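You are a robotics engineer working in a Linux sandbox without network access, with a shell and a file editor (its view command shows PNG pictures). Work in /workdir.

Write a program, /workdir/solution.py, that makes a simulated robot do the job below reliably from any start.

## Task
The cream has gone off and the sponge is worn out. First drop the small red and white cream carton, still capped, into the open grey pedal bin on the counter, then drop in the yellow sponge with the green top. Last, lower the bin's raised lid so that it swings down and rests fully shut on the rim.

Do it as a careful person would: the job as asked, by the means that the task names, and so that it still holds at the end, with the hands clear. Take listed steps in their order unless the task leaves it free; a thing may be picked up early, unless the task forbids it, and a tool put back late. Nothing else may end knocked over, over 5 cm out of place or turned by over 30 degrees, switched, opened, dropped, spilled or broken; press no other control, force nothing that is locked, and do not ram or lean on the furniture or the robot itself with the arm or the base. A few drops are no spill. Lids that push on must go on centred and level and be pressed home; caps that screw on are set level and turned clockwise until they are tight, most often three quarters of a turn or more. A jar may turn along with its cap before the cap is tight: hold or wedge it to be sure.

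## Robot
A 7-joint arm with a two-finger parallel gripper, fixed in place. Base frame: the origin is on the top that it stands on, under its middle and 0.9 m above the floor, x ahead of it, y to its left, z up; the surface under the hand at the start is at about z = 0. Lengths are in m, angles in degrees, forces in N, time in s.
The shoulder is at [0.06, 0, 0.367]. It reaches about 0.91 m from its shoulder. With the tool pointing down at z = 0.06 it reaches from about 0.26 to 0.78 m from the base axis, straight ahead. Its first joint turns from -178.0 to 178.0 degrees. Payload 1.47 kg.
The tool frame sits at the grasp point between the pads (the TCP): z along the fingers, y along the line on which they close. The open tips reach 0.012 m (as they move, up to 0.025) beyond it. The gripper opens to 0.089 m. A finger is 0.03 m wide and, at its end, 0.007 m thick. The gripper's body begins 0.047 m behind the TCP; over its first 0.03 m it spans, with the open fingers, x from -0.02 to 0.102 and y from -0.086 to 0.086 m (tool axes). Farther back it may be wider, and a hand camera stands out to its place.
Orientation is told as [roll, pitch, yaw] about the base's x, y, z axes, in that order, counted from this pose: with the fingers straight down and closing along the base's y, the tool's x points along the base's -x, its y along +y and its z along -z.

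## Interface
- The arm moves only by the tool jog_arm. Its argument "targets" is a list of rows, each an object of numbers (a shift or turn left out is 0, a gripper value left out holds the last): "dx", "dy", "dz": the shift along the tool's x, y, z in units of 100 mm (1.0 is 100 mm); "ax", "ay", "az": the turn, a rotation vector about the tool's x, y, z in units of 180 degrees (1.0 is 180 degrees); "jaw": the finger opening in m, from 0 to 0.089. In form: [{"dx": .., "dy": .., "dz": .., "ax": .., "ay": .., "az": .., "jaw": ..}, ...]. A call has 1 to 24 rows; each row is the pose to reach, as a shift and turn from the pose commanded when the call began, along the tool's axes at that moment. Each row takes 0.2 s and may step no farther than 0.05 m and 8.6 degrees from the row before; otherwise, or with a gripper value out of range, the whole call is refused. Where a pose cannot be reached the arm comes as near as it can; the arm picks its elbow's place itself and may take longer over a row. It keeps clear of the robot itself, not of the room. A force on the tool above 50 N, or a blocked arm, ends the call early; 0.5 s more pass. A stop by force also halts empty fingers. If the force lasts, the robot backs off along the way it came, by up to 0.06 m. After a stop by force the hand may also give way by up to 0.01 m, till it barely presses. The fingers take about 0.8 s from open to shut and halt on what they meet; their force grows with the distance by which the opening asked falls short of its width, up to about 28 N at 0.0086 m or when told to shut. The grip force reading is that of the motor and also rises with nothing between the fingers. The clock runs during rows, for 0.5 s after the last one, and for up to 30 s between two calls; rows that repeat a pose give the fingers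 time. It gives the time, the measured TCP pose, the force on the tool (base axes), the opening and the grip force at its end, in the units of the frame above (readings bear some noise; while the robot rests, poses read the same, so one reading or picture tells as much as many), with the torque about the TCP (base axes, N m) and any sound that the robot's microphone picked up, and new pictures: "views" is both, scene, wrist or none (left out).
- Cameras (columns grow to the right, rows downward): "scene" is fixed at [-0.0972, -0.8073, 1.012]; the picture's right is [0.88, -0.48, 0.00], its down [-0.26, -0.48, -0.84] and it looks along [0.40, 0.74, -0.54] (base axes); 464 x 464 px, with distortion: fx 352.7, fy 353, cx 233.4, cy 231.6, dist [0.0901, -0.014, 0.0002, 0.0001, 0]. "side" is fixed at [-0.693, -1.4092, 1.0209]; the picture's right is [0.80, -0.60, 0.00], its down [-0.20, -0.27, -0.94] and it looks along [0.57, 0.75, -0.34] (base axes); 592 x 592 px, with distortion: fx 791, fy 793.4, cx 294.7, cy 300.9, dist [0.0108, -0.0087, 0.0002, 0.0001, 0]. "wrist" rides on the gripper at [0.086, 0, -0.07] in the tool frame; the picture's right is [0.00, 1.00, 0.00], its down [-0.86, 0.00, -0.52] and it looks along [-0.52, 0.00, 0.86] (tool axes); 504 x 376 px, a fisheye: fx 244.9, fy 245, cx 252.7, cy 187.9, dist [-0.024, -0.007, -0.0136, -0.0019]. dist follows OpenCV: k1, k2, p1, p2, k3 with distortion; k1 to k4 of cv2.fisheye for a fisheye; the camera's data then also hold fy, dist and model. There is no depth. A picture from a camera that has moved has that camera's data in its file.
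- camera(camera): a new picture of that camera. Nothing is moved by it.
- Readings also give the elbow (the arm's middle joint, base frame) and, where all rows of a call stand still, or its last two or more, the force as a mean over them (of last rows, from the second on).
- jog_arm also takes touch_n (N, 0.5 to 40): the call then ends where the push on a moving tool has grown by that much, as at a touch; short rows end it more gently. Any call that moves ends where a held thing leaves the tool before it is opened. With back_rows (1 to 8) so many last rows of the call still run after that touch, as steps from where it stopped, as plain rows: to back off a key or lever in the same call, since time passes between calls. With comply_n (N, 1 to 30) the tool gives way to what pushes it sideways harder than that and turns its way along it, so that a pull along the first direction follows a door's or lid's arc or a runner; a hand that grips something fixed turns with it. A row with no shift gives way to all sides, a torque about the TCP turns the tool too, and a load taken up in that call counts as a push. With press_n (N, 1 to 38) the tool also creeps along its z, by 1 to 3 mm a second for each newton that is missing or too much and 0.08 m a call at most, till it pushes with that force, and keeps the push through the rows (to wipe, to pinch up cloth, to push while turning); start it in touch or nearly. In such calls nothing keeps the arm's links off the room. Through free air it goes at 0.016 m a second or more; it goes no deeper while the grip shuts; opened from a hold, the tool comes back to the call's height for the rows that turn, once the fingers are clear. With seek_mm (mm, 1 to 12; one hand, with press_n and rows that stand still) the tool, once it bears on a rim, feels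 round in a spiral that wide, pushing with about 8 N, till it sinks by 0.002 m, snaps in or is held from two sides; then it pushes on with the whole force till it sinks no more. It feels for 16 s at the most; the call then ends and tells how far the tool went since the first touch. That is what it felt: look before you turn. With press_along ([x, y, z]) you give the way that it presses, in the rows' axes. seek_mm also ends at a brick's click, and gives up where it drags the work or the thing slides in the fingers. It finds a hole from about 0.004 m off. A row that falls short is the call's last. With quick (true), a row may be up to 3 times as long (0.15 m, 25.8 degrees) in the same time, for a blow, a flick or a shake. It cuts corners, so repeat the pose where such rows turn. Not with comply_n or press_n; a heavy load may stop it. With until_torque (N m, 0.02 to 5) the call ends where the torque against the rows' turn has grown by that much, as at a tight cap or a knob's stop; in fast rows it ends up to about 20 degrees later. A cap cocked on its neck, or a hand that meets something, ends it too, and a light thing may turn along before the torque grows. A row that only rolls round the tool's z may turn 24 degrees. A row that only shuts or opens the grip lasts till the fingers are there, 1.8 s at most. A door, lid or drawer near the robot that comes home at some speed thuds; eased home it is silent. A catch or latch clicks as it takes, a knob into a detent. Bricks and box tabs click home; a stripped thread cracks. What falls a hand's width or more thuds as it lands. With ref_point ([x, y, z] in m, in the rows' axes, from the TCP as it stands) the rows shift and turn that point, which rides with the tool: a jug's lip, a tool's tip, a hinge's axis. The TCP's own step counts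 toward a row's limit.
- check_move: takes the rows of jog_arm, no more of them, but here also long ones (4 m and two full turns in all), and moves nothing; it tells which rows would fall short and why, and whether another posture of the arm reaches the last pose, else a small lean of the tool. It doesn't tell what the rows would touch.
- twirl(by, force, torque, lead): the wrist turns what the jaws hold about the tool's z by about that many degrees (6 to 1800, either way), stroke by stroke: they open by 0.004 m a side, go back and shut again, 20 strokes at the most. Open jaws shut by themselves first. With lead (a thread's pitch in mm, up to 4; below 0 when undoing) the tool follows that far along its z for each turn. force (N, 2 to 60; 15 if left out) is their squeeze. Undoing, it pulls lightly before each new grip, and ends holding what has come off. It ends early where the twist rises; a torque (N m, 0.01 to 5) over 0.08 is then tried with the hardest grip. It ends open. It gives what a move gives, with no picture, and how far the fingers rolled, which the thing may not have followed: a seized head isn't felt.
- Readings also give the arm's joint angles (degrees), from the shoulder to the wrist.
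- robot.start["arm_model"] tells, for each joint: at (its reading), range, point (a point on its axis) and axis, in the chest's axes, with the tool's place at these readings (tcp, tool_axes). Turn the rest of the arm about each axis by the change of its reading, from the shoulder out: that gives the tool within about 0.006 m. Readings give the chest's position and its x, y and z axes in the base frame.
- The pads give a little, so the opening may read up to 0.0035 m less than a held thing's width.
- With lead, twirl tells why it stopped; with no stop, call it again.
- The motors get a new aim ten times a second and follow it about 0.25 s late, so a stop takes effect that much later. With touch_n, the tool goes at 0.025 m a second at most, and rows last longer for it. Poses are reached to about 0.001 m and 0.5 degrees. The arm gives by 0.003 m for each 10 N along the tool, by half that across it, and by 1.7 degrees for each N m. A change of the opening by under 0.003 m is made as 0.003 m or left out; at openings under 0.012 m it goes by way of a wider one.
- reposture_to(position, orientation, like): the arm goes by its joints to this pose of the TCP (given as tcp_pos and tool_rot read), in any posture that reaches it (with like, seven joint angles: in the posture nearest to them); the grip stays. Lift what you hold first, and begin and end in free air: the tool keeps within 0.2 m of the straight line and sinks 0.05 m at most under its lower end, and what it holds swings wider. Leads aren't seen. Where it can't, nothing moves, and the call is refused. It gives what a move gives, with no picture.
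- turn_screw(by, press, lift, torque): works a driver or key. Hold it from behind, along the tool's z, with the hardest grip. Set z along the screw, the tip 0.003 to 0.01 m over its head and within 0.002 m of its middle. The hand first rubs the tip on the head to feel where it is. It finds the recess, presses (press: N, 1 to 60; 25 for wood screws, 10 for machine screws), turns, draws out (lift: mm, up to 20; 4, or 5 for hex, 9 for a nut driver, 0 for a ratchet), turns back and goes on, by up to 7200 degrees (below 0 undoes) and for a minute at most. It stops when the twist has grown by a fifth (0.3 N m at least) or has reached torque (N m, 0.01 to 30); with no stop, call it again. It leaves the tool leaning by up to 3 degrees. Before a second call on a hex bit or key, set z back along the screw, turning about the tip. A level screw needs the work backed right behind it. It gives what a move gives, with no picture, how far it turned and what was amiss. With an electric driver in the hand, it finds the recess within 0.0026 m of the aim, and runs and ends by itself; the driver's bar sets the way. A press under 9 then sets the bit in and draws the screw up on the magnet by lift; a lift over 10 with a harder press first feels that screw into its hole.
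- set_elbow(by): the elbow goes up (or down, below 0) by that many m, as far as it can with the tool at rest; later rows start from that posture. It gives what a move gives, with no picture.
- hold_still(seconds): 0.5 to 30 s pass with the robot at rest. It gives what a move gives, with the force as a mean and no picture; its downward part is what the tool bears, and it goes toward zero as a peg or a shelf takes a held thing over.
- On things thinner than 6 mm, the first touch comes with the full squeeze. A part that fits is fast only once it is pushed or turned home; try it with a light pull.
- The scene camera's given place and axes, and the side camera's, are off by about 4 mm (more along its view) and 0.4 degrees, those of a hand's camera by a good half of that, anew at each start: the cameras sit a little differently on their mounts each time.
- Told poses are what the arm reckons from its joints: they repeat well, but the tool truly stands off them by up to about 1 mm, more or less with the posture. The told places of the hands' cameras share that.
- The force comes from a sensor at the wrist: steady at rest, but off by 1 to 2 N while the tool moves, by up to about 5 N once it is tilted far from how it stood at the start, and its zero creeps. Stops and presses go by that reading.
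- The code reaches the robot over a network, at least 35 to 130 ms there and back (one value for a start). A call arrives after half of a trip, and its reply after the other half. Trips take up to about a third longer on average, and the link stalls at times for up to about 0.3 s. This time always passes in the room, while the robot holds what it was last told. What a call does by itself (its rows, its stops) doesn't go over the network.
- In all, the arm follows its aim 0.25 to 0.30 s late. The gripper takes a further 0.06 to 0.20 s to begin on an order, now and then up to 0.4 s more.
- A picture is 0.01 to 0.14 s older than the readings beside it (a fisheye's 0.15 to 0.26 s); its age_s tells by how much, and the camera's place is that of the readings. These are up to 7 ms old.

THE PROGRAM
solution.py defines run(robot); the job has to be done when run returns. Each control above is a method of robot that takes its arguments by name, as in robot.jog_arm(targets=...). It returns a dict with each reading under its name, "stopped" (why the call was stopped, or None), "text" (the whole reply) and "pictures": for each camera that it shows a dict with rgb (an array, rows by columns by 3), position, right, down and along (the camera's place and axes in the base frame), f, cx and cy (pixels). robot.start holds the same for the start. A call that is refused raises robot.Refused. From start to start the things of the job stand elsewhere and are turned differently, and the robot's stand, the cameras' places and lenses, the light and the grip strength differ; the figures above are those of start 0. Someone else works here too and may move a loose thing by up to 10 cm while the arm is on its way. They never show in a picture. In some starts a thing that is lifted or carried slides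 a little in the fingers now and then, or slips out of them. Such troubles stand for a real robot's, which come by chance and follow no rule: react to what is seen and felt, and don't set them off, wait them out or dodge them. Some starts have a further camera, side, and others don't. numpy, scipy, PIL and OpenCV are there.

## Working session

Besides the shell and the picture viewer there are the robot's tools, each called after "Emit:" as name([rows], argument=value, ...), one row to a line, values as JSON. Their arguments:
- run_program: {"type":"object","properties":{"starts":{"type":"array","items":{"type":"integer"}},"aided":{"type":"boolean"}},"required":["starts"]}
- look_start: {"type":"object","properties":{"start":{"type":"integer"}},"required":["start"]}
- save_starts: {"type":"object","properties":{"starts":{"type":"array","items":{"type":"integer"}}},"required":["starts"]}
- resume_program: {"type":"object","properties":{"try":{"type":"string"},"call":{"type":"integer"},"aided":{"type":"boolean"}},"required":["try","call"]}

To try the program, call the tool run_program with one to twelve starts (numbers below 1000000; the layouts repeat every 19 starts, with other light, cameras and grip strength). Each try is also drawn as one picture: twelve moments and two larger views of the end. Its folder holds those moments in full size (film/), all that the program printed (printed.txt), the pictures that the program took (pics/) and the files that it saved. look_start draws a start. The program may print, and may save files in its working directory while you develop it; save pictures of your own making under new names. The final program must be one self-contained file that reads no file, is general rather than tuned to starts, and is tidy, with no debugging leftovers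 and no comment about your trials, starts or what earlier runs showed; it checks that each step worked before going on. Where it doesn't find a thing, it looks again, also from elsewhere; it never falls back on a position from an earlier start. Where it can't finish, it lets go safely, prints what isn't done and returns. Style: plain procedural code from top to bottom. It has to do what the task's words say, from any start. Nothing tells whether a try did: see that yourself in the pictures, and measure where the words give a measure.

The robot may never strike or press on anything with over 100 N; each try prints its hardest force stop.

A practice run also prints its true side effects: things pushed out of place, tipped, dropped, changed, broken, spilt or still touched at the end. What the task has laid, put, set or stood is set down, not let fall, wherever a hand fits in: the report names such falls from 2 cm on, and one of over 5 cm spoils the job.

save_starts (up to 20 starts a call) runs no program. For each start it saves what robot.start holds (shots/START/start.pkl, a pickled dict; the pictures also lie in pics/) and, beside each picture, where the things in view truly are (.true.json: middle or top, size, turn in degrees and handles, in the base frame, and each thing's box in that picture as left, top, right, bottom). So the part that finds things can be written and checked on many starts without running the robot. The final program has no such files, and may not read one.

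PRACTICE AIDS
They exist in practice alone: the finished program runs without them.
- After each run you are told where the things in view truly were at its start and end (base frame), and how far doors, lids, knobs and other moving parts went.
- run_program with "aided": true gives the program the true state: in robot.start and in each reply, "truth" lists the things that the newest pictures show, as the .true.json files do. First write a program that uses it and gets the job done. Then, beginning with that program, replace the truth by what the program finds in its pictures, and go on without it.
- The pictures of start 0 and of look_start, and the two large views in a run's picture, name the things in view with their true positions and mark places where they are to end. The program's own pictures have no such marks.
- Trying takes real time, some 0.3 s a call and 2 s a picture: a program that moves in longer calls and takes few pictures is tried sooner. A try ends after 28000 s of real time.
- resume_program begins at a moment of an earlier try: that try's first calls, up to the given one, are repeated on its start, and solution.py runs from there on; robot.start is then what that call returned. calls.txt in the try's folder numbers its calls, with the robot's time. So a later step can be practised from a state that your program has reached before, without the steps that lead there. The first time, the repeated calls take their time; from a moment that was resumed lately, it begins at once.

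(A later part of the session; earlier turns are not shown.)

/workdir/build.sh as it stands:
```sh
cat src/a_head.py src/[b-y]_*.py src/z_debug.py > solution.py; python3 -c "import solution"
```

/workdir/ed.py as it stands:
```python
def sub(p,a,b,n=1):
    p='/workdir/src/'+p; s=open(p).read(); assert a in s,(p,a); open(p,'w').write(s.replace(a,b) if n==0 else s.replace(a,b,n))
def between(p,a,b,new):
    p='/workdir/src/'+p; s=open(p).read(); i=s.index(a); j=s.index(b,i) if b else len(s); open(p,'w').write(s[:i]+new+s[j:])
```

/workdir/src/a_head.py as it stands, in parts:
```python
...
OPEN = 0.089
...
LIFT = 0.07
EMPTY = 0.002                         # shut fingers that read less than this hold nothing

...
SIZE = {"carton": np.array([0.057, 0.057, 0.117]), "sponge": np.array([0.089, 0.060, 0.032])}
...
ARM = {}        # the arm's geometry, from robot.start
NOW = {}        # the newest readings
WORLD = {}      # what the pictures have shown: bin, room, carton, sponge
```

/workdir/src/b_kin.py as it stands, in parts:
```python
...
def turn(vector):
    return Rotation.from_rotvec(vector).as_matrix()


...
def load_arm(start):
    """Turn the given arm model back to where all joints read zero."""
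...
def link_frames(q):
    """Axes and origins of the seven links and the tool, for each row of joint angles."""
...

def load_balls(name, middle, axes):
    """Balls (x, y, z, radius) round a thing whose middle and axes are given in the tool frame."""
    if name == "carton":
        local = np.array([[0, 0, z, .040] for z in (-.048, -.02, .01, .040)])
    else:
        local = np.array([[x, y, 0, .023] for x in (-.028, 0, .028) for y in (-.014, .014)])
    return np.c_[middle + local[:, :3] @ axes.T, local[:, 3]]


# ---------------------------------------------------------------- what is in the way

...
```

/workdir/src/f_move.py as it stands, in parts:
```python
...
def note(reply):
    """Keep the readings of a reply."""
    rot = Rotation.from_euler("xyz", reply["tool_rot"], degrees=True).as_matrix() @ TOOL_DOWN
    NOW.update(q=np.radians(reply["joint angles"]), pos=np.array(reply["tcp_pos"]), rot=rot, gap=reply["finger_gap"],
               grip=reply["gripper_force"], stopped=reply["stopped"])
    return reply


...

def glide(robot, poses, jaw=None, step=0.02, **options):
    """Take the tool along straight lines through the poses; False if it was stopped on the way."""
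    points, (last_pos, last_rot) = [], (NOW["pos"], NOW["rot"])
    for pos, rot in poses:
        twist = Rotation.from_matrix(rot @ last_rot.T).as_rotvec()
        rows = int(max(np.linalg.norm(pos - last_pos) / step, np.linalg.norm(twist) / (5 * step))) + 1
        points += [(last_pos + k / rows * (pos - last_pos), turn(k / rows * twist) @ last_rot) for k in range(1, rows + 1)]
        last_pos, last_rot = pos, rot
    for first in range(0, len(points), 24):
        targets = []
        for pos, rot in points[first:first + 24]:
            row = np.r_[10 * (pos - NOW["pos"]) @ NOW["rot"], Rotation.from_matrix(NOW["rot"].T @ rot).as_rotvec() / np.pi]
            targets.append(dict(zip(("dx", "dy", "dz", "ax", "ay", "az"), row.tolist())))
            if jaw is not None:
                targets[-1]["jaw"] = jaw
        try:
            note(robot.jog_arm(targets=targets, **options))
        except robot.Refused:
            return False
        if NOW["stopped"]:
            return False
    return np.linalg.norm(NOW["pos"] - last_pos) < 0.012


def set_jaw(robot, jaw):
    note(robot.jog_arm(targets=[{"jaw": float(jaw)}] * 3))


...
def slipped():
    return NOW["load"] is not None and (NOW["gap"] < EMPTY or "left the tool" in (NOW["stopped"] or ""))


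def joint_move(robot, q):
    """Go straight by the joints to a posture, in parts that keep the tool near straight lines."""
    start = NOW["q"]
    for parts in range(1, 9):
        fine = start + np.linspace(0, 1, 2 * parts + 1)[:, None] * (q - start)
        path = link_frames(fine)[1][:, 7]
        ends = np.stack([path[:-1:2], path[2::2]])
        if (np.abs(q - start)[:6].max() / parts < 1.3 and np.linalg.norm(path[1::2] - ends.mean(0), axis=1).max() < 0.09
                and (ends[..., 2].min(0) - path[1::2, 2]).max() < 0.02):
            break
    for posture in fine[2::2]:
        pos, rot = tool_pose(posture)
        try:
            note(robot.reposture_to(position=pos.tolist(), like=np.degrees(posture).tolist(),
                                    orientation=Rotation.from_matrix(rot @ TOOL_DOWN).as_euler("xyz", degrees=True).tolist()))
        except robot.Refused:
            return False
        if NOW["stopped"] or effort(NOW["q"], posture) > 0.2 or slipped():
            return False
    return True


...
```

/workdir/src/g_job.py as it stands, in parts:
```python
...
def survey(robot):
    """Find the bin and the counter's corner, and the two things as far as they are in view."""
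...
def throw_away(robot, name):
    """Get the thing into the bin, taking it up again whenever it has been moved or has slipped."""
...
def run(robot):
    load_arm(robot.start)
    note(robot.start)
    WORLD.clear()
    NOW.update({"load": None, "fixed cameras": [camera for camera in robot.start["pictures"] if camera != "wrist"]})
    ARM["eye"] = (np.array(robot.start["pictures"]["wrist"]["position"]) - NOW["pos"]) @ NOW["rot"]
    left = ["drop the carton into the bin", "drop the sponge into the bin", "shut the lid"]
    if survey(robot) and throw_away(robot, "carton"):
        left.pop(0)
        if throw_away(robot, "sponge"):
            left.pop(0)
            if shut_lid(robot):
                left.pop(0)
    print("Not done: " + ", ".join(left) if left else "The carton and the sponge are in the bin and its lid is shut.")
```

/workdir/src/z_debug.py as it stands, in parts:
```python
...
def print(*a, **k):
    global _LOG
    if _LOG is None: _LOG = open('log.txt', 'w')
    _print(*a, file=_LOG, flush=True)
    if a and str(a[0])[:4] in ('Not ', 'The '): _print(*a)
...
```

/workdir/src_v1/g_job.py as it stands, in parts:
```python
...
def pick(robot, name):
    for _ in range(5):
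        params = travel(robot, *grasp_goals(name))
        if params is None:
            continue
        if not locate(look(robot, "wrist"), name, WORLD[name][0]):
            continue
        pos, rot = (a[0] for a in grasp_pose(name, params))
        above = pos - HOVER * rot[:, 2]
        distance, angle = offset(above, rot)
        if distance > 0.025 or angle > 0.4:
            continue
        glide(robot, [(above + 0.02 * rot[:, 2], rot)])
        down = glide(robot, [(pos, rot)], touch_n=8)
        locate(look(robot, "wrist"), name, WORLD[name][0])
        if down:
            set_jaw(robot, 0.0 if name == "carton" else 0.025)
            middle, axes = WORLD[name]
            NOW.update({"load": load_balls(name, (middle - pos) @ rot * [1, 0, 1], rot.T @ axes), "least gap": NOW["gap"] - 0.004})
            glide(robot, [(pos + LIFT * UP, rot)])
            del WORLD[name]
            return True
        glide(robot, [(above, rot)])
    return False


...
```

View /workdir/pics/m.png

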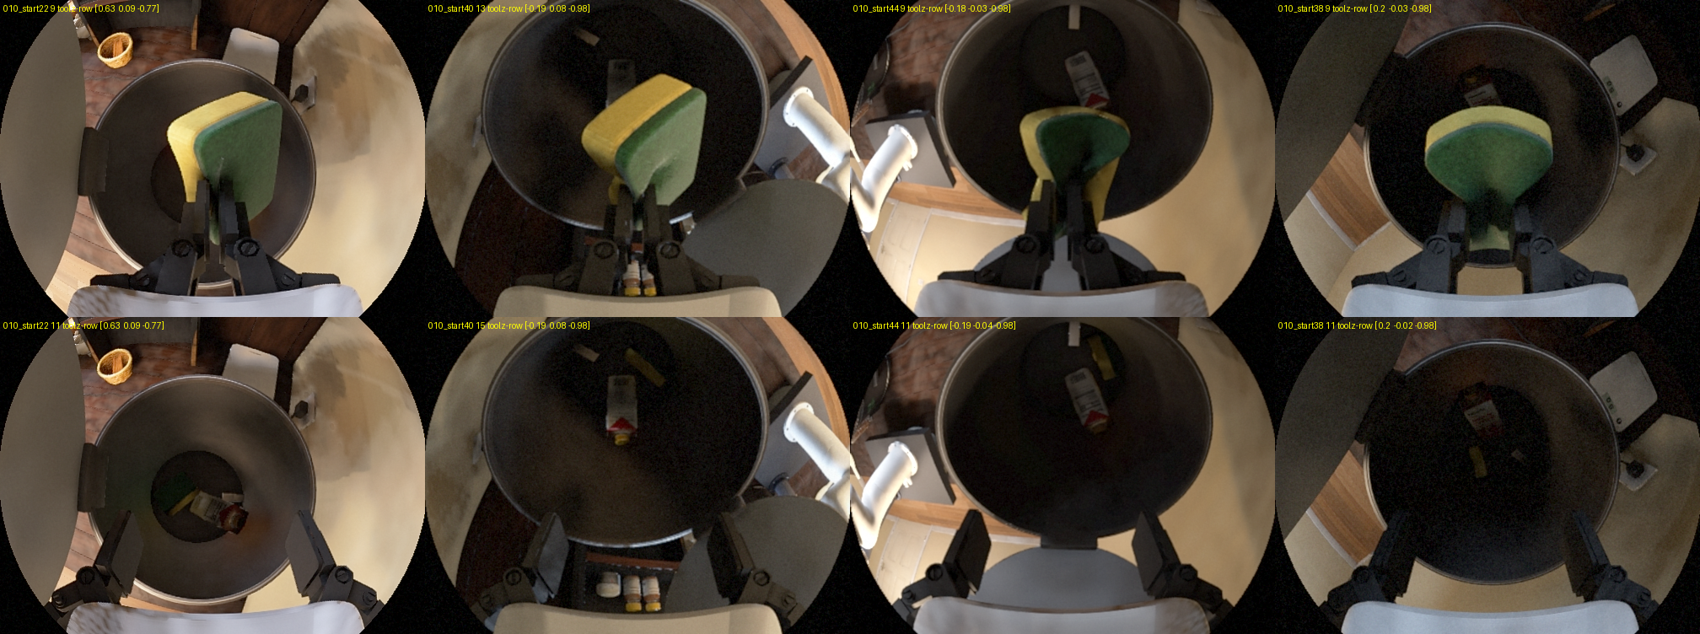

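```bash
cd /workdir && grep -n "SQUEEZE\|set_jaw(robot\|def slipped" -A1 runs/007_start9/solution.py | head -70; grep -h -A7 "# sponge.*0.5 err" runs/007_start*/printed.txt | grep "jog" | cut -c1-130 | head -40
```

```text
974:def set_jaw(robot, jaw):
975-    note(robot.jog_arm(targets=[{"jaw": float(jaw)}] * 3))
--
979:    set_jaw(robot, OPEN)
980-    NOW["load"] = None
--
983:def slipped():
984-    return NOW["load"] is not None and NOW["gap"] < NOW["least gap"]
--
1144:        set_jaw(robot, GRIP[name][0])
1145-        if NOW["gap"] > GRIP[name][1]:
--
1166:            set_jaw(robot, OPEN)
1167-            glide(robot, [(pos, rot)], step=0.03)
--
1169:            set_jaw(robot, GRIP[name][0])
1170-            if NOW["gap"] < NOW["least gap"]:
--
1199:            set_jaw(robot, OPEN)
1200-        if not pick(robot, name):
--
1215:    set_jaw(robot, OPEN)
1216-    params = travel(robot, *goals)
--
1232:        set_jaw(robot, 0.06)
1233-        if NOW["gap"] > 0.064 and glide(robot, poses[1:], step=0.012) and end > pose[3]:
--
1235:        set_jaw(robot, OPEN)
1236-    glide(robot, [(NOW["pos"] - 0.06 * NOW["rot"][:, 2], NOW["rot"])])
--
1241:    set_jaw(robot, 0)
1242-    params = travel(robot, *goals)
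25 jog t60/112 [ 0.094 -0.276  0.099] F [0 0 0] gap 0.0884/0 rows 2 drift 1 cl 0.058 
26 jog t64/118 [ 0.095 -0.275  0.028] F [0 0 0] gap 0.0884/0 rows 4 drift 8 cl 0.056 
27 jog t67/128 [ 0.095 -0.275  0.03 ] F [0 0 8] gap 0.0304/18 rows 3 drift 0 cl 0.063 
28 jog t69/134 [ 0.094 -0.274  0.096] F [0 0 0] gap 0.0297/15 rows 5 drift 14 cl 0.055 
23 jog t54/112 [-0.02  -0.524  0.099] F [0 0 0] gap 0.0884/0 rows 2 drift 0 cl 0.044 
24 jog t58/117 [-0.018 -0.53   0.029] F [0 0 0] gap 0.0884/0 rows 4 drift 0 cl 0.040 
25 jog t61/129 [-0.018 -0.532  0.033] F [0 1 6] gap 0.0300/16 rows 3 drift 0 cl 0.043 
26 jog t63/135 [-0.018 -0.53   0.096] F [0 0 0] gap 0.0290/14 rows 5 drift 1 cl 0.050 
28 jog t62/125 [ 0.006 -0.231  0.1  ] F [ 1  0 -1] gap 0.0888/0 rows 2 drift 3 cl 0.039 
29 jog t66/130 [ 0.025 -0.213  0.035] F [ 1  0 -1] gap 0.0888/0 rows 4 drift 4 cl 0.011 
30 jog t68/143 [ 0.024 -0.215  0.038] F [ 0  0 10] gap 0.0300/15 rows 3 drift 0 cl 0.028 
31 jog t70/152 [ 0.025 -0.212  0.103] F [ 0  0 -1] gap 0.0276/9 rows 5 drift 27 cl 0.044 
36 jog t74/173 [ 0.527 -0.008  0.099] F [0 1 0] gap 0.0887/0 rows 2 drift 0 cl 0.055 
37 jog t77/177 [ 0.527 -0.008  0.028] F [0 1 0] gap 0.0887/0 rows 4 drift 1 cl 0.054 
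38 jog t79/183 [ 0.529 -0.008  0.031] F [-1  1  6] gap 0.0328/14 rows 3 drift 0 cl 0.063 
39 jog t80/193 [ 0.526 -0.009  0.096] F [0 1 0] gap 0.0295/14 rows 5 drift 1 cl 0.063 
27 jog t62/131 [0.308 0.182 0.099] F [0 0 0] gap 0.0883/0 rows 2 drift 1 cl 0.064 
28 jog t66/135 [0.308 0.185 0.028] F [0 0 0] gap 0.0883/0 rows 4 drift 2 cl 0.060 
29 jog t68/145 [0.309 0.186 0.031] F [ 0 -1  8] gap 0.0305/16 rows 3 drift 0 cl 0.063 
30 jog t70/152 [0.307 0.182 0.095] F [0 0 0] gap 0.0292/15 rows 5 drift 2 cl 0.063 
77 jog t170/274 [ 0.223 -0.175  0.09 ] F [0 0 0] gap 0.0888/0 rows 2 drift 0 cl 0.019 
78 jog t174/278 [ 0.213 -0.13   0.039] F [0 0 0] gap 0.0888/0 rows 4 drift 0 cl -0.003 
79 jog t178/290 [ 0.213 -0.131  0.041] F [-2 -2  8] gap 0.0279/11 rows 3 drift 0 cl 0.020 
80 jog t179/299 [ 0.213 -0.129  0.106] F [ 0 -1  0] gap 0.0267/5 rows 5 drift 1 cl 0.019 
82 jog t185/321 [ 0.316 -0.234  0.435] F [0 0 0] gap 0.0885/0 rows 3 drift 0 cl 0.031  heard: thud, thud
```

```bash
cd /workdir && cp -r src src_010 && cat > /tmp/e2.py <<'EOF'
import sys; sys.path.insert(0,'/workdir')
from ed import *
sub('f_move.py','''def set_jaw(robot, jaw):
    note(robot.jog_arm(targets=[{"jaw": float(jaw)}] * 3))
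''','''def set_jaw(robot, jaw):
    NOW["jaw"] = float(jaw)
    note(robot.jog_arm(targets=[{"jaw": NOW["jaw"]}] * 3))
''')
between('f_move.py','def slipped','def joint_move','''def slipped(robot):
    """Whether the load has left the fingers; a light hold that has gone slack is tightened first."""
    if NOW["load"] is None:
        return False
    if NOW["gap"] < NOW["jaw"] + EMPTY / 2 and NOW["jaw"] > 0:
        set_jaw(robot, 0)
    return NOW["gap"] < EMPTY or "left the tool" in (NOW["stopped"] or "")


''')
sub('f_move.py','slipped()','slipped(robot)',0)
sub('g_job.py','slipped()','slipped(robot)',0)
sub('f_move.py','def glide(robot, poses, jaw=None, step=0.02, **options):','def glide(robot, poses, step=0.02, **options):')
sub('f_move.py','''            if jaw is not None:
                targets[-1]["jaw"] = jaw
''','')
sub('g_job.py','''        set_jaw(robot, 0)
        if NOW["gap"] > EMPTY:
            middle, axes = WORLD.pop(name)
''','''        middle, axes = WORLD[name]
        set_jaw(robot, SPONGE_SQUEEZE * SIZE[name][np.abs(rot[:, 1] @ axes).argmax()] if name == "sponge" else 0)
        if NOW["gap"] > NOW["jaw"] + EMPTY / 2:
            del WORLD[name]
''')
sub('a_head.py','''EMPTY = 0.002 ''','''SPONGE_SQUEEZE = 0.6                  # the share of its width that it is squeezed to; any harder and it rolls over
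EMPTY = 0.002 ''')
sub('g_job.py','NOW.update({"load": None, ','NOW.update({"load": None, "jaw": OPEN, ')
open('/workdir/src/z_debug.py','a').write('''
MODE = 'sponge'
if MODE == 'sponge':
    def _run(robot):
        load_arm(robot.start); note(robot.start); WORLD.clear()
        NOW.update({"load": None, "jaw": OPEN, "fixed cameras": [c for c in robot.start["pictures"] if c != "wrist"]})
        ARM["eye"] = (np.array(robot.start["pictures"]["wrist"]["position"]) - NOW["pos"]) @ NOW["rot"]
        print('The result', survey(robot) and throw_away(robot, "sponge"))
''')
EOF
python3 /tmp/e2.py && sh build.sh
```

```text
(no output)
```

Emit:
run_program(starts=[22,41,44,47,40,25], aided=true)

```text
start 22: the program ran to its end; ended at 53 s after 19 calls; force stops 0; side effects: none; picture: runs/011_start22/film.png
truly, at the start (base frame, m): heavy cream carton middle [0.147, -0.205, 0.067], turned 153.0 degrees; pedal bin middle [0.198, -0.588, 0.173], turned 12.0 degrees; sponge middle [0.023, -0.212, 0.016]; pedal bin lid middle [0.167, -0.443, 0.474], turned to 94.0 degrees (shut 0.0, open 94.0); lid middle [0.6, -0.246, 0.357], turned -82.0 degrees; cinnamon jar middle [0.6, -0.246, 0.312], turned -82.0 degrees; lid middle [0.612, -0.305, 0.357], turned -82.0 degrees
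truly, at the end (base frame, m): heavy cream carton middle [0.147, -0.205, 0.067], turned 153.0 degrees; pedal bin middle [0.198, -0.588, 0.173], turned 12.0 degrees; sponge middle [0.259, -0.601, 0.04]; pedal bin lid middle [0.167, -0.443, 0.474], turned to 94.0 degrees (shut 0.0, open 94.0); pedal middle [0.23, -0.735, 0.039], turned to -0.0 degrees (shut 0.0, open 6.0)
truly, parts that move: pedal bin lid turns from 0 (shut) to 94 (open) degrees: 94 at the start, 94 to 94 on the way, 94 at the end; dial turns from 0 (shut) to 355 (open) degrees: 0 at the start, 0 to 0 on the way, 0 at the end; pedal turns from 0 (shut) to 6 (open) degrees: -0 at the start, -0 to -0 on the way, -0 at the end
The result True

start 41: the program ran to its end; ended at 59 s after 21 calls; force stops 0; side effects: none; picture: runs/011_start41/film.png
truly, at the start (base frame, m): heavy cream carton middle [0.147, -0.205, 0.067], turned 153.0 degrees; pedal bin middle [0.198, -0.588, 0.173], turned 12.0 degrees; sponge middle [0.023, -0.212, 0.016]; pedal bin lid middle [0.167, -0.443, 0.474], turned to 94.0 degrees (shut 0.0, open 94.0); cinnamon jar middle [0.6, -0.246, 0.312], turned -82.0 degrees
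truly, at the end (base frame, m): heavy cream carton middle [0.147, -0.205, 0.067], turned 153.0 degrees; pedal bin middle [0.198, -0.588, 0.173], turned 12.0 degrees; sponge middle [0.135, -0.593, 0.04]; pedal bin lid middle [0.167, -0.443, 0.474], turned to 94.0 degrees (shut 0.0, open 94.0); pedal middle [0.23, -0.735, 0.039], turned to -0.0 degrees (shut 0.0, open 6.0)
truly, parts that move: pedal bin lid turns from 0 (shut) to 94 (open) degrees: 94 at the start, 94 to 94 on the way, 94 at the end; slow cooker dial turns from 0 (shut) to 180 (open) degrees: 0 at the start, 0 to 0 on the way, 0 at the end; pedal turns from 0 (shut) to 6 (open) degrees: -0 at the start, -0 to -0 on the way, -0 at the end
The result True

start 44: the program ran to its end; ended at 63 s after 24 calls; force stops 0; side effects: none; picture: runs/011_start44/film.png
truly, at the start (base frame, m): heavy cream carton middle [0.247, -0.213, 0.067], turned -148.0 degrees; pedal bin middle [0.25, -0.5, 0.173], turned 90.0 degrees; sponge middle [0.067, -0.586, 0.016]; pedal bin lid middle [0.102, -0.5, 0.474], turned to 94.0 degrees (shut 0.0, open 94.0); lid middle [0.6, -0.196, 0.357], turned -82.0 degrees; cinnamon jar middle [0.6, -0.196, 0.312], turned -82.0 degrees
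truly, at the end (base frame, m): heavy cream carton middle [0.247, -0.213, 0.067], turned -148.0 degrees; pedal bin middle [0.25, -0.5, 0.173], turned 90.0 degrees; sponge middle [0.239, -0.487, 0.04]; pedal bin lid middle [0.102, -0.5, 0.474], turned to 94.0 degrees (shut 0.0, open 94.0); lid middle [0.247, -0.213, 0.131], turned -148.0 degrees; pedal middle [0.4, -0.5, 0.039], turned to -0.0 degrees (shut 0.0, open 6.0); dial middle [0.626, -0.324, 0.31], turned to 0.0 degrees (shut 0.0, open 355.0); slow cooker plug middle [0.46, -0.738, 0.13], turned 180.0 degrees
truly, parts that move: pedal bin lid turns from 0 (shut) to 94 (open) degrees: 94 at the start, 94 to 94 on the way, 94 at the end; dial turns from 0 (shut) to 355 (open) degrees: 0 at the start, 0 to 0 on the way, 0 at the end; pedal turns from 0 (shut) to 6 (open) degrees: -0 at the start, -0 to -0 on the way, -0 at the end
The result True

start 47: the program ran to its end; ended at 111 s after 42 calls; force stops 0; side effects: none; picture: runs/011_start47/film.png
truly, at the start (base frame, m): heavy cream carton middle [0.223, 0.252, 0.067], turned -158.0 degrees; pedal bin middle [0.382, -0.013, 0.173], turned 43.0 degrees; sponge middle [0.216, -0.128, 0.016]; pedal bin lid middle [0.382, -0.013, 0.363], turned to -0.0 degrees (shut 0.0, open 94.0)
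truly, at the end (base frame, m): heavy cream carton middle [0.223, 0.252, 0.067], turned -158.0 degrees; pedal bin middle [0.382, -0.011, 0.173], turned 44.0 degrees; sponge middle [0.427, 0.029, 0.073]; pedal bin lid middle [0.28, 0.096, 0.474], turned to 94.0 degrees (shut 0.0, open 94.0); slow cooker plug middle [0.67, -0.02, 0.13], turned -135.0 degrees; pedal middle [0.486, -0.119, 0.039], turned to -0.0 degrees (shut 0.0, open 6.0); lid middle [0.223, 0.252, 0.131], turned -158.0 degrees
truly, parts that move: pedal bin lid turns from 0 (shut) to 94 (open) degrees: -0 at the start, -0 to 94 on the way, 94 at the end; pedal turns from 0 (shut) to 6 (open) degrees: -0 at the start, -0 to -0 on the way, -0 at the end; kitchen scale tare button slides from 0 (shut) to 2 (open) mm: -0 at the start, -0 to -0 on the way, -0 at the end
The result True

start 40: the program ran to its end; ended at 53 s after 18 calls; force stops 0; side effects: none; picture: runs/011_start40/film.png
truly, at the start (base frame, m): heavy cream carton middle [0.248, 0.314, 0.067], turned -162.0 degrees; pedal bin middle [0.478, 0.219, 0.173], turned 89.0 degrees; sponge middle [0.362, -0.033, 0.016]; pedal bin lid middle [0.33, 0.222, 0.474], turned to 94.0 degrees (shut 0.0, open 94.0)
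truly, at the end (base frame, m): heavy cream carton middle [0.248, 0.314, 0.067], turned -162.0 degrees; pedal bin middle [0.478, 0.219, 0.173], turned 89.0 degrees; sponge middle [0.492, 0.216, 0.04]; pedal bin lid middle [0.33, 0.222, 0.474], turned to 94.0 degrees (shut 0.0, open 94.0); lid middle [0.248, 0.314, 0.131], turned -162.0 degrees; pedal middle [0.628, 0.216, 0.039], turned to -0.0 degrees (shut 0.0, open 6.0); slow cooker plug middle [0.688, 0.46, 0.13], turned -90.0 degrees
truly, parts that move: pedal bin lid turns from 0 (shut) to 94 (open) degrees: 94 at the start, 94 to 94 on the way, 94 at the end; pedal turns from 0 (shut) to 6 (open) degrees: -0 at the start, -0 to -0 on the way, -0 at the end
The result True

start 25: the program ran to its end; ended at 59 s after 22 calls; force stops 0; side effects: none; picture: runs/011_start25/film.png
truly, at the start (base frame, m): heavy cream carton middle [0.247, -0.213, 0.067], turned -148.0 degrees; pedal bin middle [0.25, -0.5, 0.173], turned 90.0 degrees; sponge middle [0.067, -0.586, 0.016]; pedal bin lid middle [0.102, -0.5, 0.474], turned to 94.0 degrees (shut 0.0, open 94.0); lid middle [0.6, -0.196, 0.357], turned -82.0 degrees; cinnamon jar middle [0.6, -0.196, 0.312], turned -82.0 degrees
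truly, at the end (base frame, m): heavy cream carton middle [0.247, -0.213, 0.067], turned -148.0 degrees; pedal bin middle [0.25, -0.5, 0.173], turned 90.0 degrees; sponge middle [0.307, -0.499, 0.04]; pedal bin lid middle [0.102, -0.5, 0.474], turned to 94.0 degrees (shut 0.0, open 94.0); lid middle [0.247, -0.213, 0.131], turned -148.0 degrees; pedal middle [0.4, -0.5, 0.039], turned to -0.0 degrees (shut 0.0, open 6.0); slow cooker plug middle [0.46, -0.738, 0.13], turned 180.0 degrees
truly, parts that move: pedal bin lid turns from 0 (shut) to 94 (open) degrees: 94 at the start, 94 to 94 on the way, 94 at the end; dial turns from 0 (shut) to 355 (open) degrees: 0 at the start, 0 to 0 on the way, 0 at the end; pedal turns from 0 (shut) to 6 (open) degrees: -0 at the start, -0 to -0 on the way, -0 at the end
The result True
```

```bash
cd /workdir; for s in 22 41 44 47 40 25; do echo $s; grep -A30 "# sponge.* 0.35 err" runs/011_start$s/log.txt | grep -v "gap 0.088\|cam\|# bin" | cut -c1-150 ; done
```

```text
22
   # sponge ['4.66 0.99 [ 0.019 -0.214  0.016] yaw 7 up [0. 0. 1.]', '4.66 0.99 [ 0.019 -0.214  0.016] yaw 8 up [0. 0. 1.]'] 0.35 err [-4. -2.  0.] ya
8 jog t33/110 [ 0.012 -0.226  0.033] F [0 1 7] gap 0.0403/10 rows 3 drift 0 cl 0.022 
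9 jog t35/116 [ 0.013 -0.223  0.1  ] F [0 0 0] gap 0.0393/8 rows 5 drift 1 cl 0.043 
10 rep t40/140 [-0.047 -0.535  0.468] F [0 0 0] gap 0.0393/8 dev 2 cl 0.039 
11 rep t42/150 [ 0.139 -0.614  0.658] F [0 0 0] gap 0.0393/8 dev 2 cl 0.067 
12 rep t44/156 [ 0.207 -0.592  0.442] F [0 0 0] gap 0.0393/7 dev 3 cl 0.048 
15 jog t47/175 [ 0.208 -0.593  0.401] F [0 0 0] gap 0.0393/8 rows 2 drift 1 cl 0.031 
19 jog t52/187 [ 0.208 -0.593  0.442] F [0 0 0] gap 0.0000/19 rows 3 drift 0 cl 0.049 
The result True
41
   # sponge ['3.67 0.84 [ 0.019 -0.214  0.016] yaw 8 up [0. 0. 1.]', '3.67 0.85 [ 0.019 -0.214  0.016] yaw 9 up [0. 0. 1.]'] 0.35 err [-4. -2.  0.] ya
10 jog t38/105 [ 0.005 -0.225  0.034] F [-1  1  6] gap 0.0383/10 rows 3 drift 0 cl 0.021 
11 jog t40/112 [ 0.008 -0.223  0.1  ] F [ 0  0 -2] gap 0.0377/8 rows 5 drift 1 cl 0.043 
12 rep t45/134 [-0.04  -0.484  0.3  ] F [-1  0  0] gap 0.0377/7 dev 13 cl 0.067 
13 rep t48/145 [ 0.002 -0.684  0.515] F [-1 -1  0] gap 0.0377/7 dev 2 cl 0.051 
14 rep t50/155 [ 0.187 -0.58   0.441] F [ 0  0 -2] gap 0.0377/8 dev 4 cl 0.042 
17 jog t54/172 [ 0.186 -0.58   0.398] F [ 0  0 -1] gap 0.0377/7 rows 3 drift 1 cl 0.027 
21 jog t58/183 [ 0.186 -0.58   0.441] F [ 0  0 -2] gap 0.0000/21 rows 3 drift 0 cl 0.041 
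The result True
44
   # sponge ['5.24 1.00 [ 0.065 -0.585  0.016] yaw 95 up [0. 0. 1.]', '3.22 0.60 [ 0.076 -0.574  0.016] yaw 4 up [0. 0. 1.]'] 0.35 err [-2.  1.  0.] y
12 jog t42/111 [ 0.06  -0.59   0.034] F [1 0 6] gap 0.0392/10 rows 3 drift 0 cl 0.018 
13 jog t43/118 [ 0.056 -0.588  0.097] F [0 0 0] gap 0.0384/8 rows 5 drift 0 cl 0.013 
14 rep t48/137 [-0.024 -0.637  0.297] F [ 0  0 -1] gap 0.0384/9 dev 4 cl 0.034 
15 rep t49/143 [-0.023 -0.629  0.642] F [-2  0 -4] gap 0.0384/8 dev 9 cl 0.029 
16 rep t50/147 [ 0.123 -0.587  0.748] F [-2  0 -4] gap 0.0384/9 dev 10 cl 0.101 
17 rep t53/157 [ 0.252 -0.495  0.423] F [ 0  0 -1] gap 0.0384/8 dev 2 cl 0.059 
20 jog t58/179 [ 0.253 -0.495  0.356] F [ 0  0 -1] gap 0.0384/8 rows 4 drift 1 cl 0.032 
24 jog t63/190 [ 0.252 -0.495  0.423] F [ 0  0 -1] gap 0.0000/21 rows 3 drift 0 cl 0.060 
The result True
47
   # sponge ['4.83 0.95 [ 0.211 -0.131  0.016] yaw 140 up [0. 0. 1.]', '4.83 0.95 [ 0.211 -0.131  0.016] yaw 140 up [0. 0. 1.]'] 0.35 err [-5. -3.  0.
   # sponge ['4.64 0.93 [ 0.212 -0.131  0.016] yaw 138 up [0. 0. 1.]', '4.64 0.93 [ 0.211 -0.131  0.016] yaw 138 up [0. 0. 1.]'] 0.35 err [-4. -3.  0.
30 jog t85/185 [ 0.209 -0.136  0.034] F [ 3  2 14] gap 0.0385/11 rows 3 drift 0 cl 0.005 
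31 jog t87/192 [ 0.205 -0.138  0.099] F [0 0 0] gap 0.0356/3 rows 5 drift 42 DRIFT [  63.  -30. -130.  163.  -72.   26.   45.] -> [ 21. -26. -81. 170.
32 jog t89/200 [ 0.204 -0.139  0.098] F [0 0 0] gap 0.0083/27 rows 3 drift 0 cl 0.022 
33 rep t94/226 [ 0.22  -0.215  0.339] F [0 0 0] gap 0.0075/26 dev 1 cl 0.047 
34 rep t96/235 [ 0.345 -0.164  0.431] F [0 0 0] gap 0.0075/26 dev 4 cl 0.044 
35 rep t98/242 [ 0.388 -0.025  0.419] F [0 0 0] gap 0.0075/26 dev 1 cl 0.043 
38 jog t105/278 [ 0.388 -0.026  0.315] F [0 0 0] gap 0.0075/25 rows 6 drift 3 cl 0.024 
42 jog t111/289 [ 0.388 -0.026  0.419] F [0 0 0] gap 0.0000/23 rows 3 drift 0 cl 0.043 
The result True
40
   # sponge ['4.55 0.94 [ 0.358 -0.03   0.016] yaw 140 up [0. 0. 1.]', '4.55 0.94 [ 0.358 -0.03   0.016] yaw 140 up [0. 0. 1.]'] 0.35 err [-4.  3.  0.
8 jog t34/106 [ 0.359 -0.032  0.033] F [0 0 6] gap 0.0396/11 rows 3 drift 0 cl 0.057 
9 jog t35/113 [ 0.357 -0.031  0.099] F [0 0 0] gap 0.0389/8 rows 5 drift 5 cl 0.049 
10 rep t40/134 [ 0.456 -0.007  0.43 ] F [0 0 0] gap 0.0389/9 dev 2 cl 0.057 
11 rep t42/145 [0.483 0.21  0.419] F [0 0 0] gap 0.0389/8 dev 6 cl 0.045 
14 jog t48/175 [0.483 0.211 0.338] F [0 0 0] gap 0.0389/8 rows 5 drift 1 cl 0.022 
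18 jog t53/187 [0.483 0.21  0.419] F [0 0 0] gap 0.0000/22 rows 3 drift 0 cl 0.045 
The result True
25
   # sponge ['5.23 1.00 [ 0.063 -0.582  0.016] yaw 91 up [0. 0. 1.]', '3.07 0.57 [ 0.054 -0.573  0.016] yaw 2 up [0. 0. 1.]'] 0.35 err [-4.  4.  0.] y
10 jog t36/111 [ 0.057 -0.586  0.037] F [2 0 9] gap 0.0381/10 rows 3 drift 0 cl 0.017 
11 jog t39/119 [ 0.054 -0.583  0.095] F [0 0 0] gap 0.0376/6 rows 5 drift 3 cl 0.013 
12 rep t43/141 [-0.049 -0.574  0.519] F [0 0 0] gap 0.0376/5 dev 3 cl 0.062 
13 reposture_to REFUSED it found no way there; nothing moved [-136.   36.   83.   35.  -19.   76.  -89.]
14 rep t46/154 [ 0.095 -0.563  0.89 ] F [0 0 0] gap 0.0376/5 dev 8 cl 0.116 
15 rep t49/167 [ 0.251 -0.498  0.422] F [0 0 0] gap 0.0372/6 dev 8 cl 0.054 
18 jog t53/187 [ 0.251 -0.498  0.358] F [0 0 0] gap 0.0372/5 rows 4 drift 0 cl 0.027 
22 jog t59/199 [ 0.251 -0.498  0.422] F [0 0 0] gap 0.0000/22 rows 3 drift 0 cl 0.053 
The result True
```

```bash
cd /workdir && cat > /tmp/e3.py <<'EOF'
import sys; sys.path.insert(0,'/workdir')
from ed import *
between('b_kin.py','def load_balls','# ---------------------------------------------------------------- what is in','''def load_balls(name, middle, axes):
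    """Balls (x, y, z, radius) round a thing whose middle and axes are given in the tool frame."""
    if name == "carton":
        return np.c_[middle + np.outer([-.048, -.02, .01, .040], axes[:, 2]), np.full(4, .040)]
    flat = middle + np.array([[x, y, 0] for x in (-.028, 0, .028) for y in (-.014, .014)]) @ axes.T
    rolled = middle + np.outer([-.028, 0, .028], axes[:, 0]) + [0, 0, .025]      # as it may come to hang in the fingers
    return np.c_[np.vstack([flat, rolled]), np.full(9, .023)]


''')
sub('z_debug.py',"MODE = 'sponge'\n","MODE = 'drop'\n")
open('/workdir/src/z_debug.py','a').write('''
if MODE == 'drop':
    _joint_move = joint_move; _dropped = set()
    def joint_move(robot, q):
        key = None if NOW['load'] is None else len(NOW['load'])
        if key is None or key in _dropped: return _joint_move(robot, q)
        _dropped.add(key)
        fine = NOW['q'] + np.linspace(0, 1, 30)[:, None] * (q - NOW['q'])
        z = link_frames(fine)[1][:, 7, 2]
        _joint_move(robot, fine[min(np.argmax(np.r_[z, 9] > 0.33), 29)])
        p, R = NOW['pos'], NOW['rot']
        glide(robot, [(p, turn([0.25, 0.25, 0]) @ R)])
        print('FORCED DROP', NOW['pos'])
        note(robot.jog_arm(targets=[{'jaw': 0.089}] * 3)); glide(robot, [(p, R)]); note(robot.jog_arm(targets=[{'jaw': NOW['jaw']}] * 3))
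        return False
''')
EOF
python3 /tmp/e3.py && sh build.sh
```

```text
(no output)
```

Emit:
run_program(starts=[50,51,52,53,55,56,57,58], aided=true)

```text
start 50: the program ran to its end; ended at 163 s after 67 calls; force stops 0; side effects: sponge on the floor; picture: runs/012_start50/film.png
truly, at the start (base frame, m): heavy cream carton middle [0.345, -0.323, 0.067], turned 90.0 degrees; pedal bin middle [0.224, -0.717, 0.173], turned 61.0 degrees; sponge middle [0.031, -0.406, 0.016]; pedal bin lid middle [0.095, -0.645, 0.474], turned to 94.0 degrees (shut 0.0, open 94.0)
truly, at the end (base frame, m): heavy cream carton middle [0.216, -0.671, 0.052], turned -175.0 degrees; pedal bin middle [0.224, -0.717, 0.173], turned 61.0 degrees; pedal bin lid middle [0.095, -0.645, 0.474], turned to 94.0 degrees (shut 0.0, open 94.0); lid middle [0.6, -0.346, 0.357], turned -82.0 degrees; cinnamon jar middle [0.6, -0.346, 0.312], turned -82.0 degrees; nutmeg jar middle [0.612, -0.405, 0.312], turned -82.0 degrees; black spice shelf middle [0.611, -0.387, 0.23], turned -78.0 degrees; dial middle [0.626, -0.474, 0.31], turned to 0.0 degrees (shut 0.0, open 355.0); kitchen timer middle [0.626, -0.474, 0.279], turned -80.0 degrees; stoneware crock middle [0.35, 0.05, 0.109], turned -90.0 degrees; glass jar lid middle [0.613, 0.049, 0.197], turned -152.0 degrees; cinnamon stick middle [0.509, -0.319, 0.027], turned 106.0 degrees; small basket middle [0.51, -0.331, 0.033], turned -90.0 degrees; wooden spoon middle [0.302, 0.11, 0.142], turned -5.0 degrees; cinnamon stick middle [0.511, -0.327, 0.023], turned 111.0 degrees; cinnamon stick middle [0.519, -0.343, 0.029], turned 115.0 degrees
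truly, parts that move: pedal bin lid turns from 0 (shut) to 94 (open) degrees: 94 at the start, 92.9 to 94 on the way, 94 at the end; dial turns from 0 (shut) to 355 (open) degrees: 0 at the start, 0 to 0 on the way, 0 at the end; pedal turns from 0 (shut) to 6 (open) degrees: -0 at the start, -0 to -0 on the way, -0 at the end
Not done: drop the sponge into the bin, shut the lid

start 51: the program ran to its end; ended at 160 s after 68 calls; force stops 0; side effects: none; picture: runs/012_start51/film.png
truly, at the start (base frame, m): heavy cream carton middle [0.165, -0.197, 0.067], turned -97.0 degrees; pedal bin middle [0.228, -0.529, 0.173], turned 91.0 degrees; sponge middle [0.009, -0.273, 0.016]; pedal bin lid middle [0.08, -0.533, 0.474], turned to 94.0 degrees (shut 0.0, open 94.0); lid middle [0.6, -0.246, 0.357], turned -82.0 degrees; cinnamon jar middle [0.6, -0.246, 0.312], turned -82.0 degrees
truly, at the end (base frame, m): heavy cream carton middle [0.218, -0.544, 0.091], turned -112.0 degrees; pedal bin middle [0.228, -0.529, 0.173], turned 91.0 degrees; sponge middle [-0.09, -0.3, 0.016]; pedal bin lid middle [0.08, -0.533, 0.474], turned to 94.0 degrees (shut 0.0, open 94.0); lid middle [0.218, -0.544, 0.155], turned -112.0 degrees; dial middle [0.626, -0.374, 0.31], turned to 0.0 degrees (shut 0.0, open 355.0); kitchen timer middle [0.626, -0.374, 0.279], turned -80.0 degrees; nutmeg jar middle [0.612, -0.305, 0.312], turned -82.0 degrees; cinnamon jar middle [0.6, -0.246, 0.312], turned -82.0 degrees; pedal middle [0.378, -0.525, 0.039], turned to -0.0 degrees (shut 0.0, open 6.0); black spice shelf middle [0.611, -0.287, 0.23], turned -78.0 degrees
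truly, parts that move: pedal bin lid turns from 0 (shut) to 94 (open) degrees: 94 at the start, 94 to 94 on the way, 94 at the end; pedal turns from 0 (shut) to 6 (open) degrees: -0 at the start, -0 to -0 on the way, -0 at the end; dish cupboard drawer slides from 0 (shut) to 465 (open) mm: -0 at the start, -0 to -0 on the way, -0 at the end; slow cooker dial turns from 0 (shut) to 180 (open) degrees: 0 at the start, 0 to 0 on the way, 0 at the end; dial turns from 0 (shut) to 355 (open) degrees: 0 at the start, 0 to 0 on the way, 0 at the end
Not done: drop the sponge into the bin, shut the lid

start 52: the program ran to its end; ended at 204 s after 87 calls; force stops 0; side effects: none; picture: runs/012_start52/film.png
truly, at the start (base frame, m): heavy cream carton middle [0.327, -0.317, 0.067], turned 161.0 degrees; pedal bin middle [0.226, -0.536, 0.173], turned 170.0 degrees; sponge middle [0.098, -0.275, 0.016]; pedal bin lid middle [0.2, -0.682, 0.474], turned to 94.0 degrees (shut 0.0, open 94.0); lid middle [0.6, -0.196, 0.357], turned -82.0 degrees; cinnamon jar middle [0.6, -0.196, 0.312], turned -82.0 degrees
truly, at the end (base frame, m): pedal bin middle [0.226, -0.536, 0.173], turned 170.0 degrees; sponge middle [0.283, -0.518, 0.04]; pedal bin lid middle [0.226, -0.535, 0.363], turned to -0.0 degrees (shut 0.0, open 94.0)
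truly, parts that move: pedal bin lid turns from 0 (shut) to 94 (open) degrees: 94 at the start, -0 to 94 on the way, -0 at the end; dial turns from 0 (shut) to 355 (open) degrees: 0 at the start, 0 to 0 on the way, 0 at the end; pedal turns from 0 (shut) to 6 (open) degrees: -0 at the start, -0 to -0 on the way, -0 at the end; kitchen scale tare button slides from 0 (shut) to 2 (open) mm: -0 at the start, -0 to -0 on the way, -0 at the end; dish cupboard drawer slides from 0 (shut) to 465 (open) mm: -0 at the start, -0 to -0 on the way, -0 at the end
The carton and the sponge are in the bin and its lid is shut.

start 53: the program ran to its end; ended at 201 s after 84 calls; force stops 0; side effects: none; picture: runs/012_start53/film.png
truly, at the start (base frame, m): heavy cream carton middle [0.23, -0.27, 0.067], turned -139.0 degrees; pedal bin middle [0.201, -0.678, 0.173], turned 85.0 degrees; sponge middle [-0.006, -0.319, 0.016]; pedal bin lid middle [0.054, -0.666, 0.474], turned to 94.0 degrees (shut 0.0, open 94.0); lid middle [0.6, -0.296, 0.357], turned -82.0 degrees
truly, at the end (base frame, m): pedal bin middle [0.201, -0.678, 0.173], turned 85.0 degrees; sponge middle [0.161, -0.651, 0.04]; pedal bin lid middle [0.202, -0.678, 0.363], turned to -0.0 degrees (shut 0.0, open 94.0)
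truly, parts that move: pedal bin lid turns from 0 (shut) to 94 (open) degrees: 94 at the start, -0 to 94 on the way, -0 at the end; slow cooker dial turns from 0 (shut) to 180 (open) degrees: 0 at the start, 0 to 0 on the way, 0 at the end; dish cupboard drawer slides from 0 (shut) to 465 (open) mm: -0 at the start, -0 to -0 on the way, -0 at the end; dial turns from 0 (shut) to 355 (open) degrees: 0 at the start, 0 to 0 on the way, 0 at the end; pedal turns from 0 (shut) to 6 (open) degrees: -0 at the start, -0 to -0 on the way, -0 at the end; kitchen scale tare button slides from 0 (shut) to 2 (open) mm: -0 at the start, -0 to -0 on the way, -0 at the end
The carton and the sponge are in the bin and its lid is shut.

start 55: the program ran to its end; ended at 217 s after 90 calls; force stops 0; side effects: none; picture: runs/012_start55/film.png
truly, at the start (base frame, m): heavy cream carton middle [0.049, 0.255, 0.067], turned 68.0 degrees; pedal bin middle [0.188, 0.492, 0.173], turned 26.0 degrees; sponge middle [0.323, 0.179, 0.016]; pedal bin lid middle [0.123, 0.625, 0.474], turned to 94.0 degrees (shut 0.0, open 94.0)
truly, at the end (base frame, m): pedal bin middle [0.188, 0.492, 0.173], turned 26.0 degrees; sponge middle [0.21, 0.433, 0.04]; pedal bin lid middle [0.189, 0.491, 0.363], turned to -0.0 degrees (shut 0.0, open 94.0)
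truly, parts that move: pedal bin lid turns from 0 (shut) to 94 (open) degrees: 94 at the start, -0 to 94 on the way, -0 at the end; pedal turns from 0 (shut) to 6 (open) degrees: -0 at the start, -0 to -0 on the way, -0 at the end; dish cupboard drawer slides from 0 (shut) to 465 (open) mm: -0 at the start, -0 to -0 on the way, -0 at the end; slow cooker dial turns from 0 (shut) to 180 (open) degrees: 0 at the start, 0 to 0 on the way, 0 at the end; dial turns from 0 (shut) to 355 (open) degrees: 0 at the start, 0 to 0 on the way, 0 at the end
The carton and the sponge are in the bin and its lid is shut.

start 56: the program ran to its end; ended at 201 s after 83 calls; force stops 0; side effects: none; picture: runs/012_start56/film.png
truly, at the start (base frame, m): heavy cream carton middle [0.182, -0.413, 0.067], turned -178.0 degrees; pedal bin middle [0.133, -0.656, 0.173], turned -94.0 degrees; sponge middle [0.052, -0.288, 0.016]; pedal bin lid middle [0.281, -0.666, 0.474], turned to 94.0 degrees (shut 0.0, open 94.0); lid middle [0.6, -0.246, 0.357], turned -82.0 degrees; cinnamon jar middle [0.6, -0.246, 0.312], turned -82.0 degrees; lid middle [0.612, -0.305, 0.357], turned -82.0 degrees
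truly, at the end (base frame, m): heavy cream carton middle [0.143, -0.665, 0.091], turned -95.0 degrees; pedal bin middle [0.133, -0.656, 0.173], turned -94.0 degrees; sponge middle [0.292, -0.215, 0.033]; pedal bin lid middle [0.281, -0.666, 0.474], turned to 94.0 degrees (shut 0.0, open 94.0); lid middle [0.143, -0.665, 0.155], turned -95.0 degrees
truly, parts that move: pedal bin lid turns from 0 (shut) to 94 (open) degrees: 94 at the start, 94 to 94 on the way, 94 at the end; pedal turns from 0 (shut) to 6 (open) degrees: -0 at the start, -0 to -0 on the way, -0 at the end; dish cupboard drawer slides from 0 (shut) to 465 (open) mm: -0 at the start, -0 to -0 on the way, -0 at the end; dial turns from 0 (shut) to 355 (open) degrees: 0 at the start, 0 to 0 on the way, 0 at the end; clear jar wire bail turns from 0 (shut) to 104 (open) degrees: 104 at the start, 104 to 104 on the way, 104 at the end; slow cooker dial turns from 0 (shut) to 180 (open) degrees: 0 at the start, 0 to 0 on the way, 0 at the end
Not done: drop the sponge into the bin, shut the lid

start 57: the program ran to its end; ended at 202 s after 84 calls; force stops 0; side effects: none; picture: runs/012_start57/film.png
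truly, at the start (base frame, m): heavy cream carton middle [0.382, 0.088, 0.067], turned -10.0 degrees; pedal bin middle [0.471, -0.15, 0.173], turned 59.0 degrees; sponge middle [0.151, -0.247, 0.016]; pedal bin lid middle [0.344, -0.074, 0.474], turned to 94.0 degrees (shut 0.0, open 94.0); lid middle [0.528, 0.321, 0.357], turned -37.0 degrees; lid middle [0.578, 0.288, 0.357], turned -37.0 degrees; cinnamon jar middle [0.528, 0.321, 0.312], turned -37.0 degrees; nutmeg jar middle [0.578, 0.288, 0.312], turned -37.0 degrees
truly, at the end (base frame, m): pedal bin middle [0.471, -0.15, 0.173], turned 59.0 degrees; sponge middle [0.455, -0.218, 0.072]; pedal bin lid middle [0.472, -0.15, 0.363], turned to -0.0 degrees (shut 0.0, open 94.0)
truly, parts that move: pedal bin lid turns from 0 (shut) to 94 (open) degrees: 94 at the start, -0 to 94 on the way, -0 at the end; dial turns from 0 (shut) to 355 (open) degrees: 0 at the start, 0 to 0 on the way, 0 at the end; pedal turns from 0 (shut) to 6 (open) degrees: -0 at the start, -0 to -0 on the way, -0 at the end
The carton and the sponge are in the bin and its lid is shut.

start 58: the program ran to its end; ended at 217 s after 92 calls; force stops 0; side effects: none; picture: runs/012_start58/film.png
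truly, at the start (base frame, m): heavy cream carton middle [0.15, -0.182, 0.067], turned 168.0 degrees; pedal bin middle [0.266, -0.522, 0.173], turned 90.0 degrees; sponge middle [0.029, -0.59, 0.016]; pedal bin lid middle [0.118, -0.521, 0.474], turned to 94.0 degrees (shut 0.0, open 94.0); lid middle [0.6, -0.246, 0.357], turned -82.0 degrees; cinnamon jar middle [0.6, -0.246, 0.312], turned -82.0 degrees
truly, at the end (base frame, m): pedal bin middle [0.266, -0.522, 0.173], turned 90.0 degrees; sponge middle [0.288, -0.566, 0.072]; pedal bin lid middle [0.267, -0.522, 0.363], turned to -0.0 degrees (shut 0.0, open 94.0); lid middle [0.612, -0.305, 0.357], turned -82.0 degrees; lid middle [0.6, -0.246, 0.357], turned -82.0 degrees
truly, parts that move: pedal bin lid turns from 0 (shut) to 94 (open) degrees: 94 at the start, -0 to 94 on the way, -0 at the end; dial turns from 0 (shut) to 355 (open) degrees: 0 at the start, 0 to 0 on the way, 0 at the end; slow cooker dial turns from 0 (shut) to 180 (open) degrees: 0 at the start, 0 to 0 on the way, 0 at the end; dish cupboard drawer slides from 0 (shut) to 465 (open) mm: -0 at the start, -0 to -0 on the way, -0 at the end; pedal turns from 0 (shut) to 6 (open) degrees: -0 at the start, -0 to -0 on the way, -0 at the end; kitchen scale tare button slides from 0 (shut) to 2 (open) mm: -0 at the start, -0 to -0 on the way, -0 at the end
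The carton and the sponge are in the bin and its lid is shut.
```

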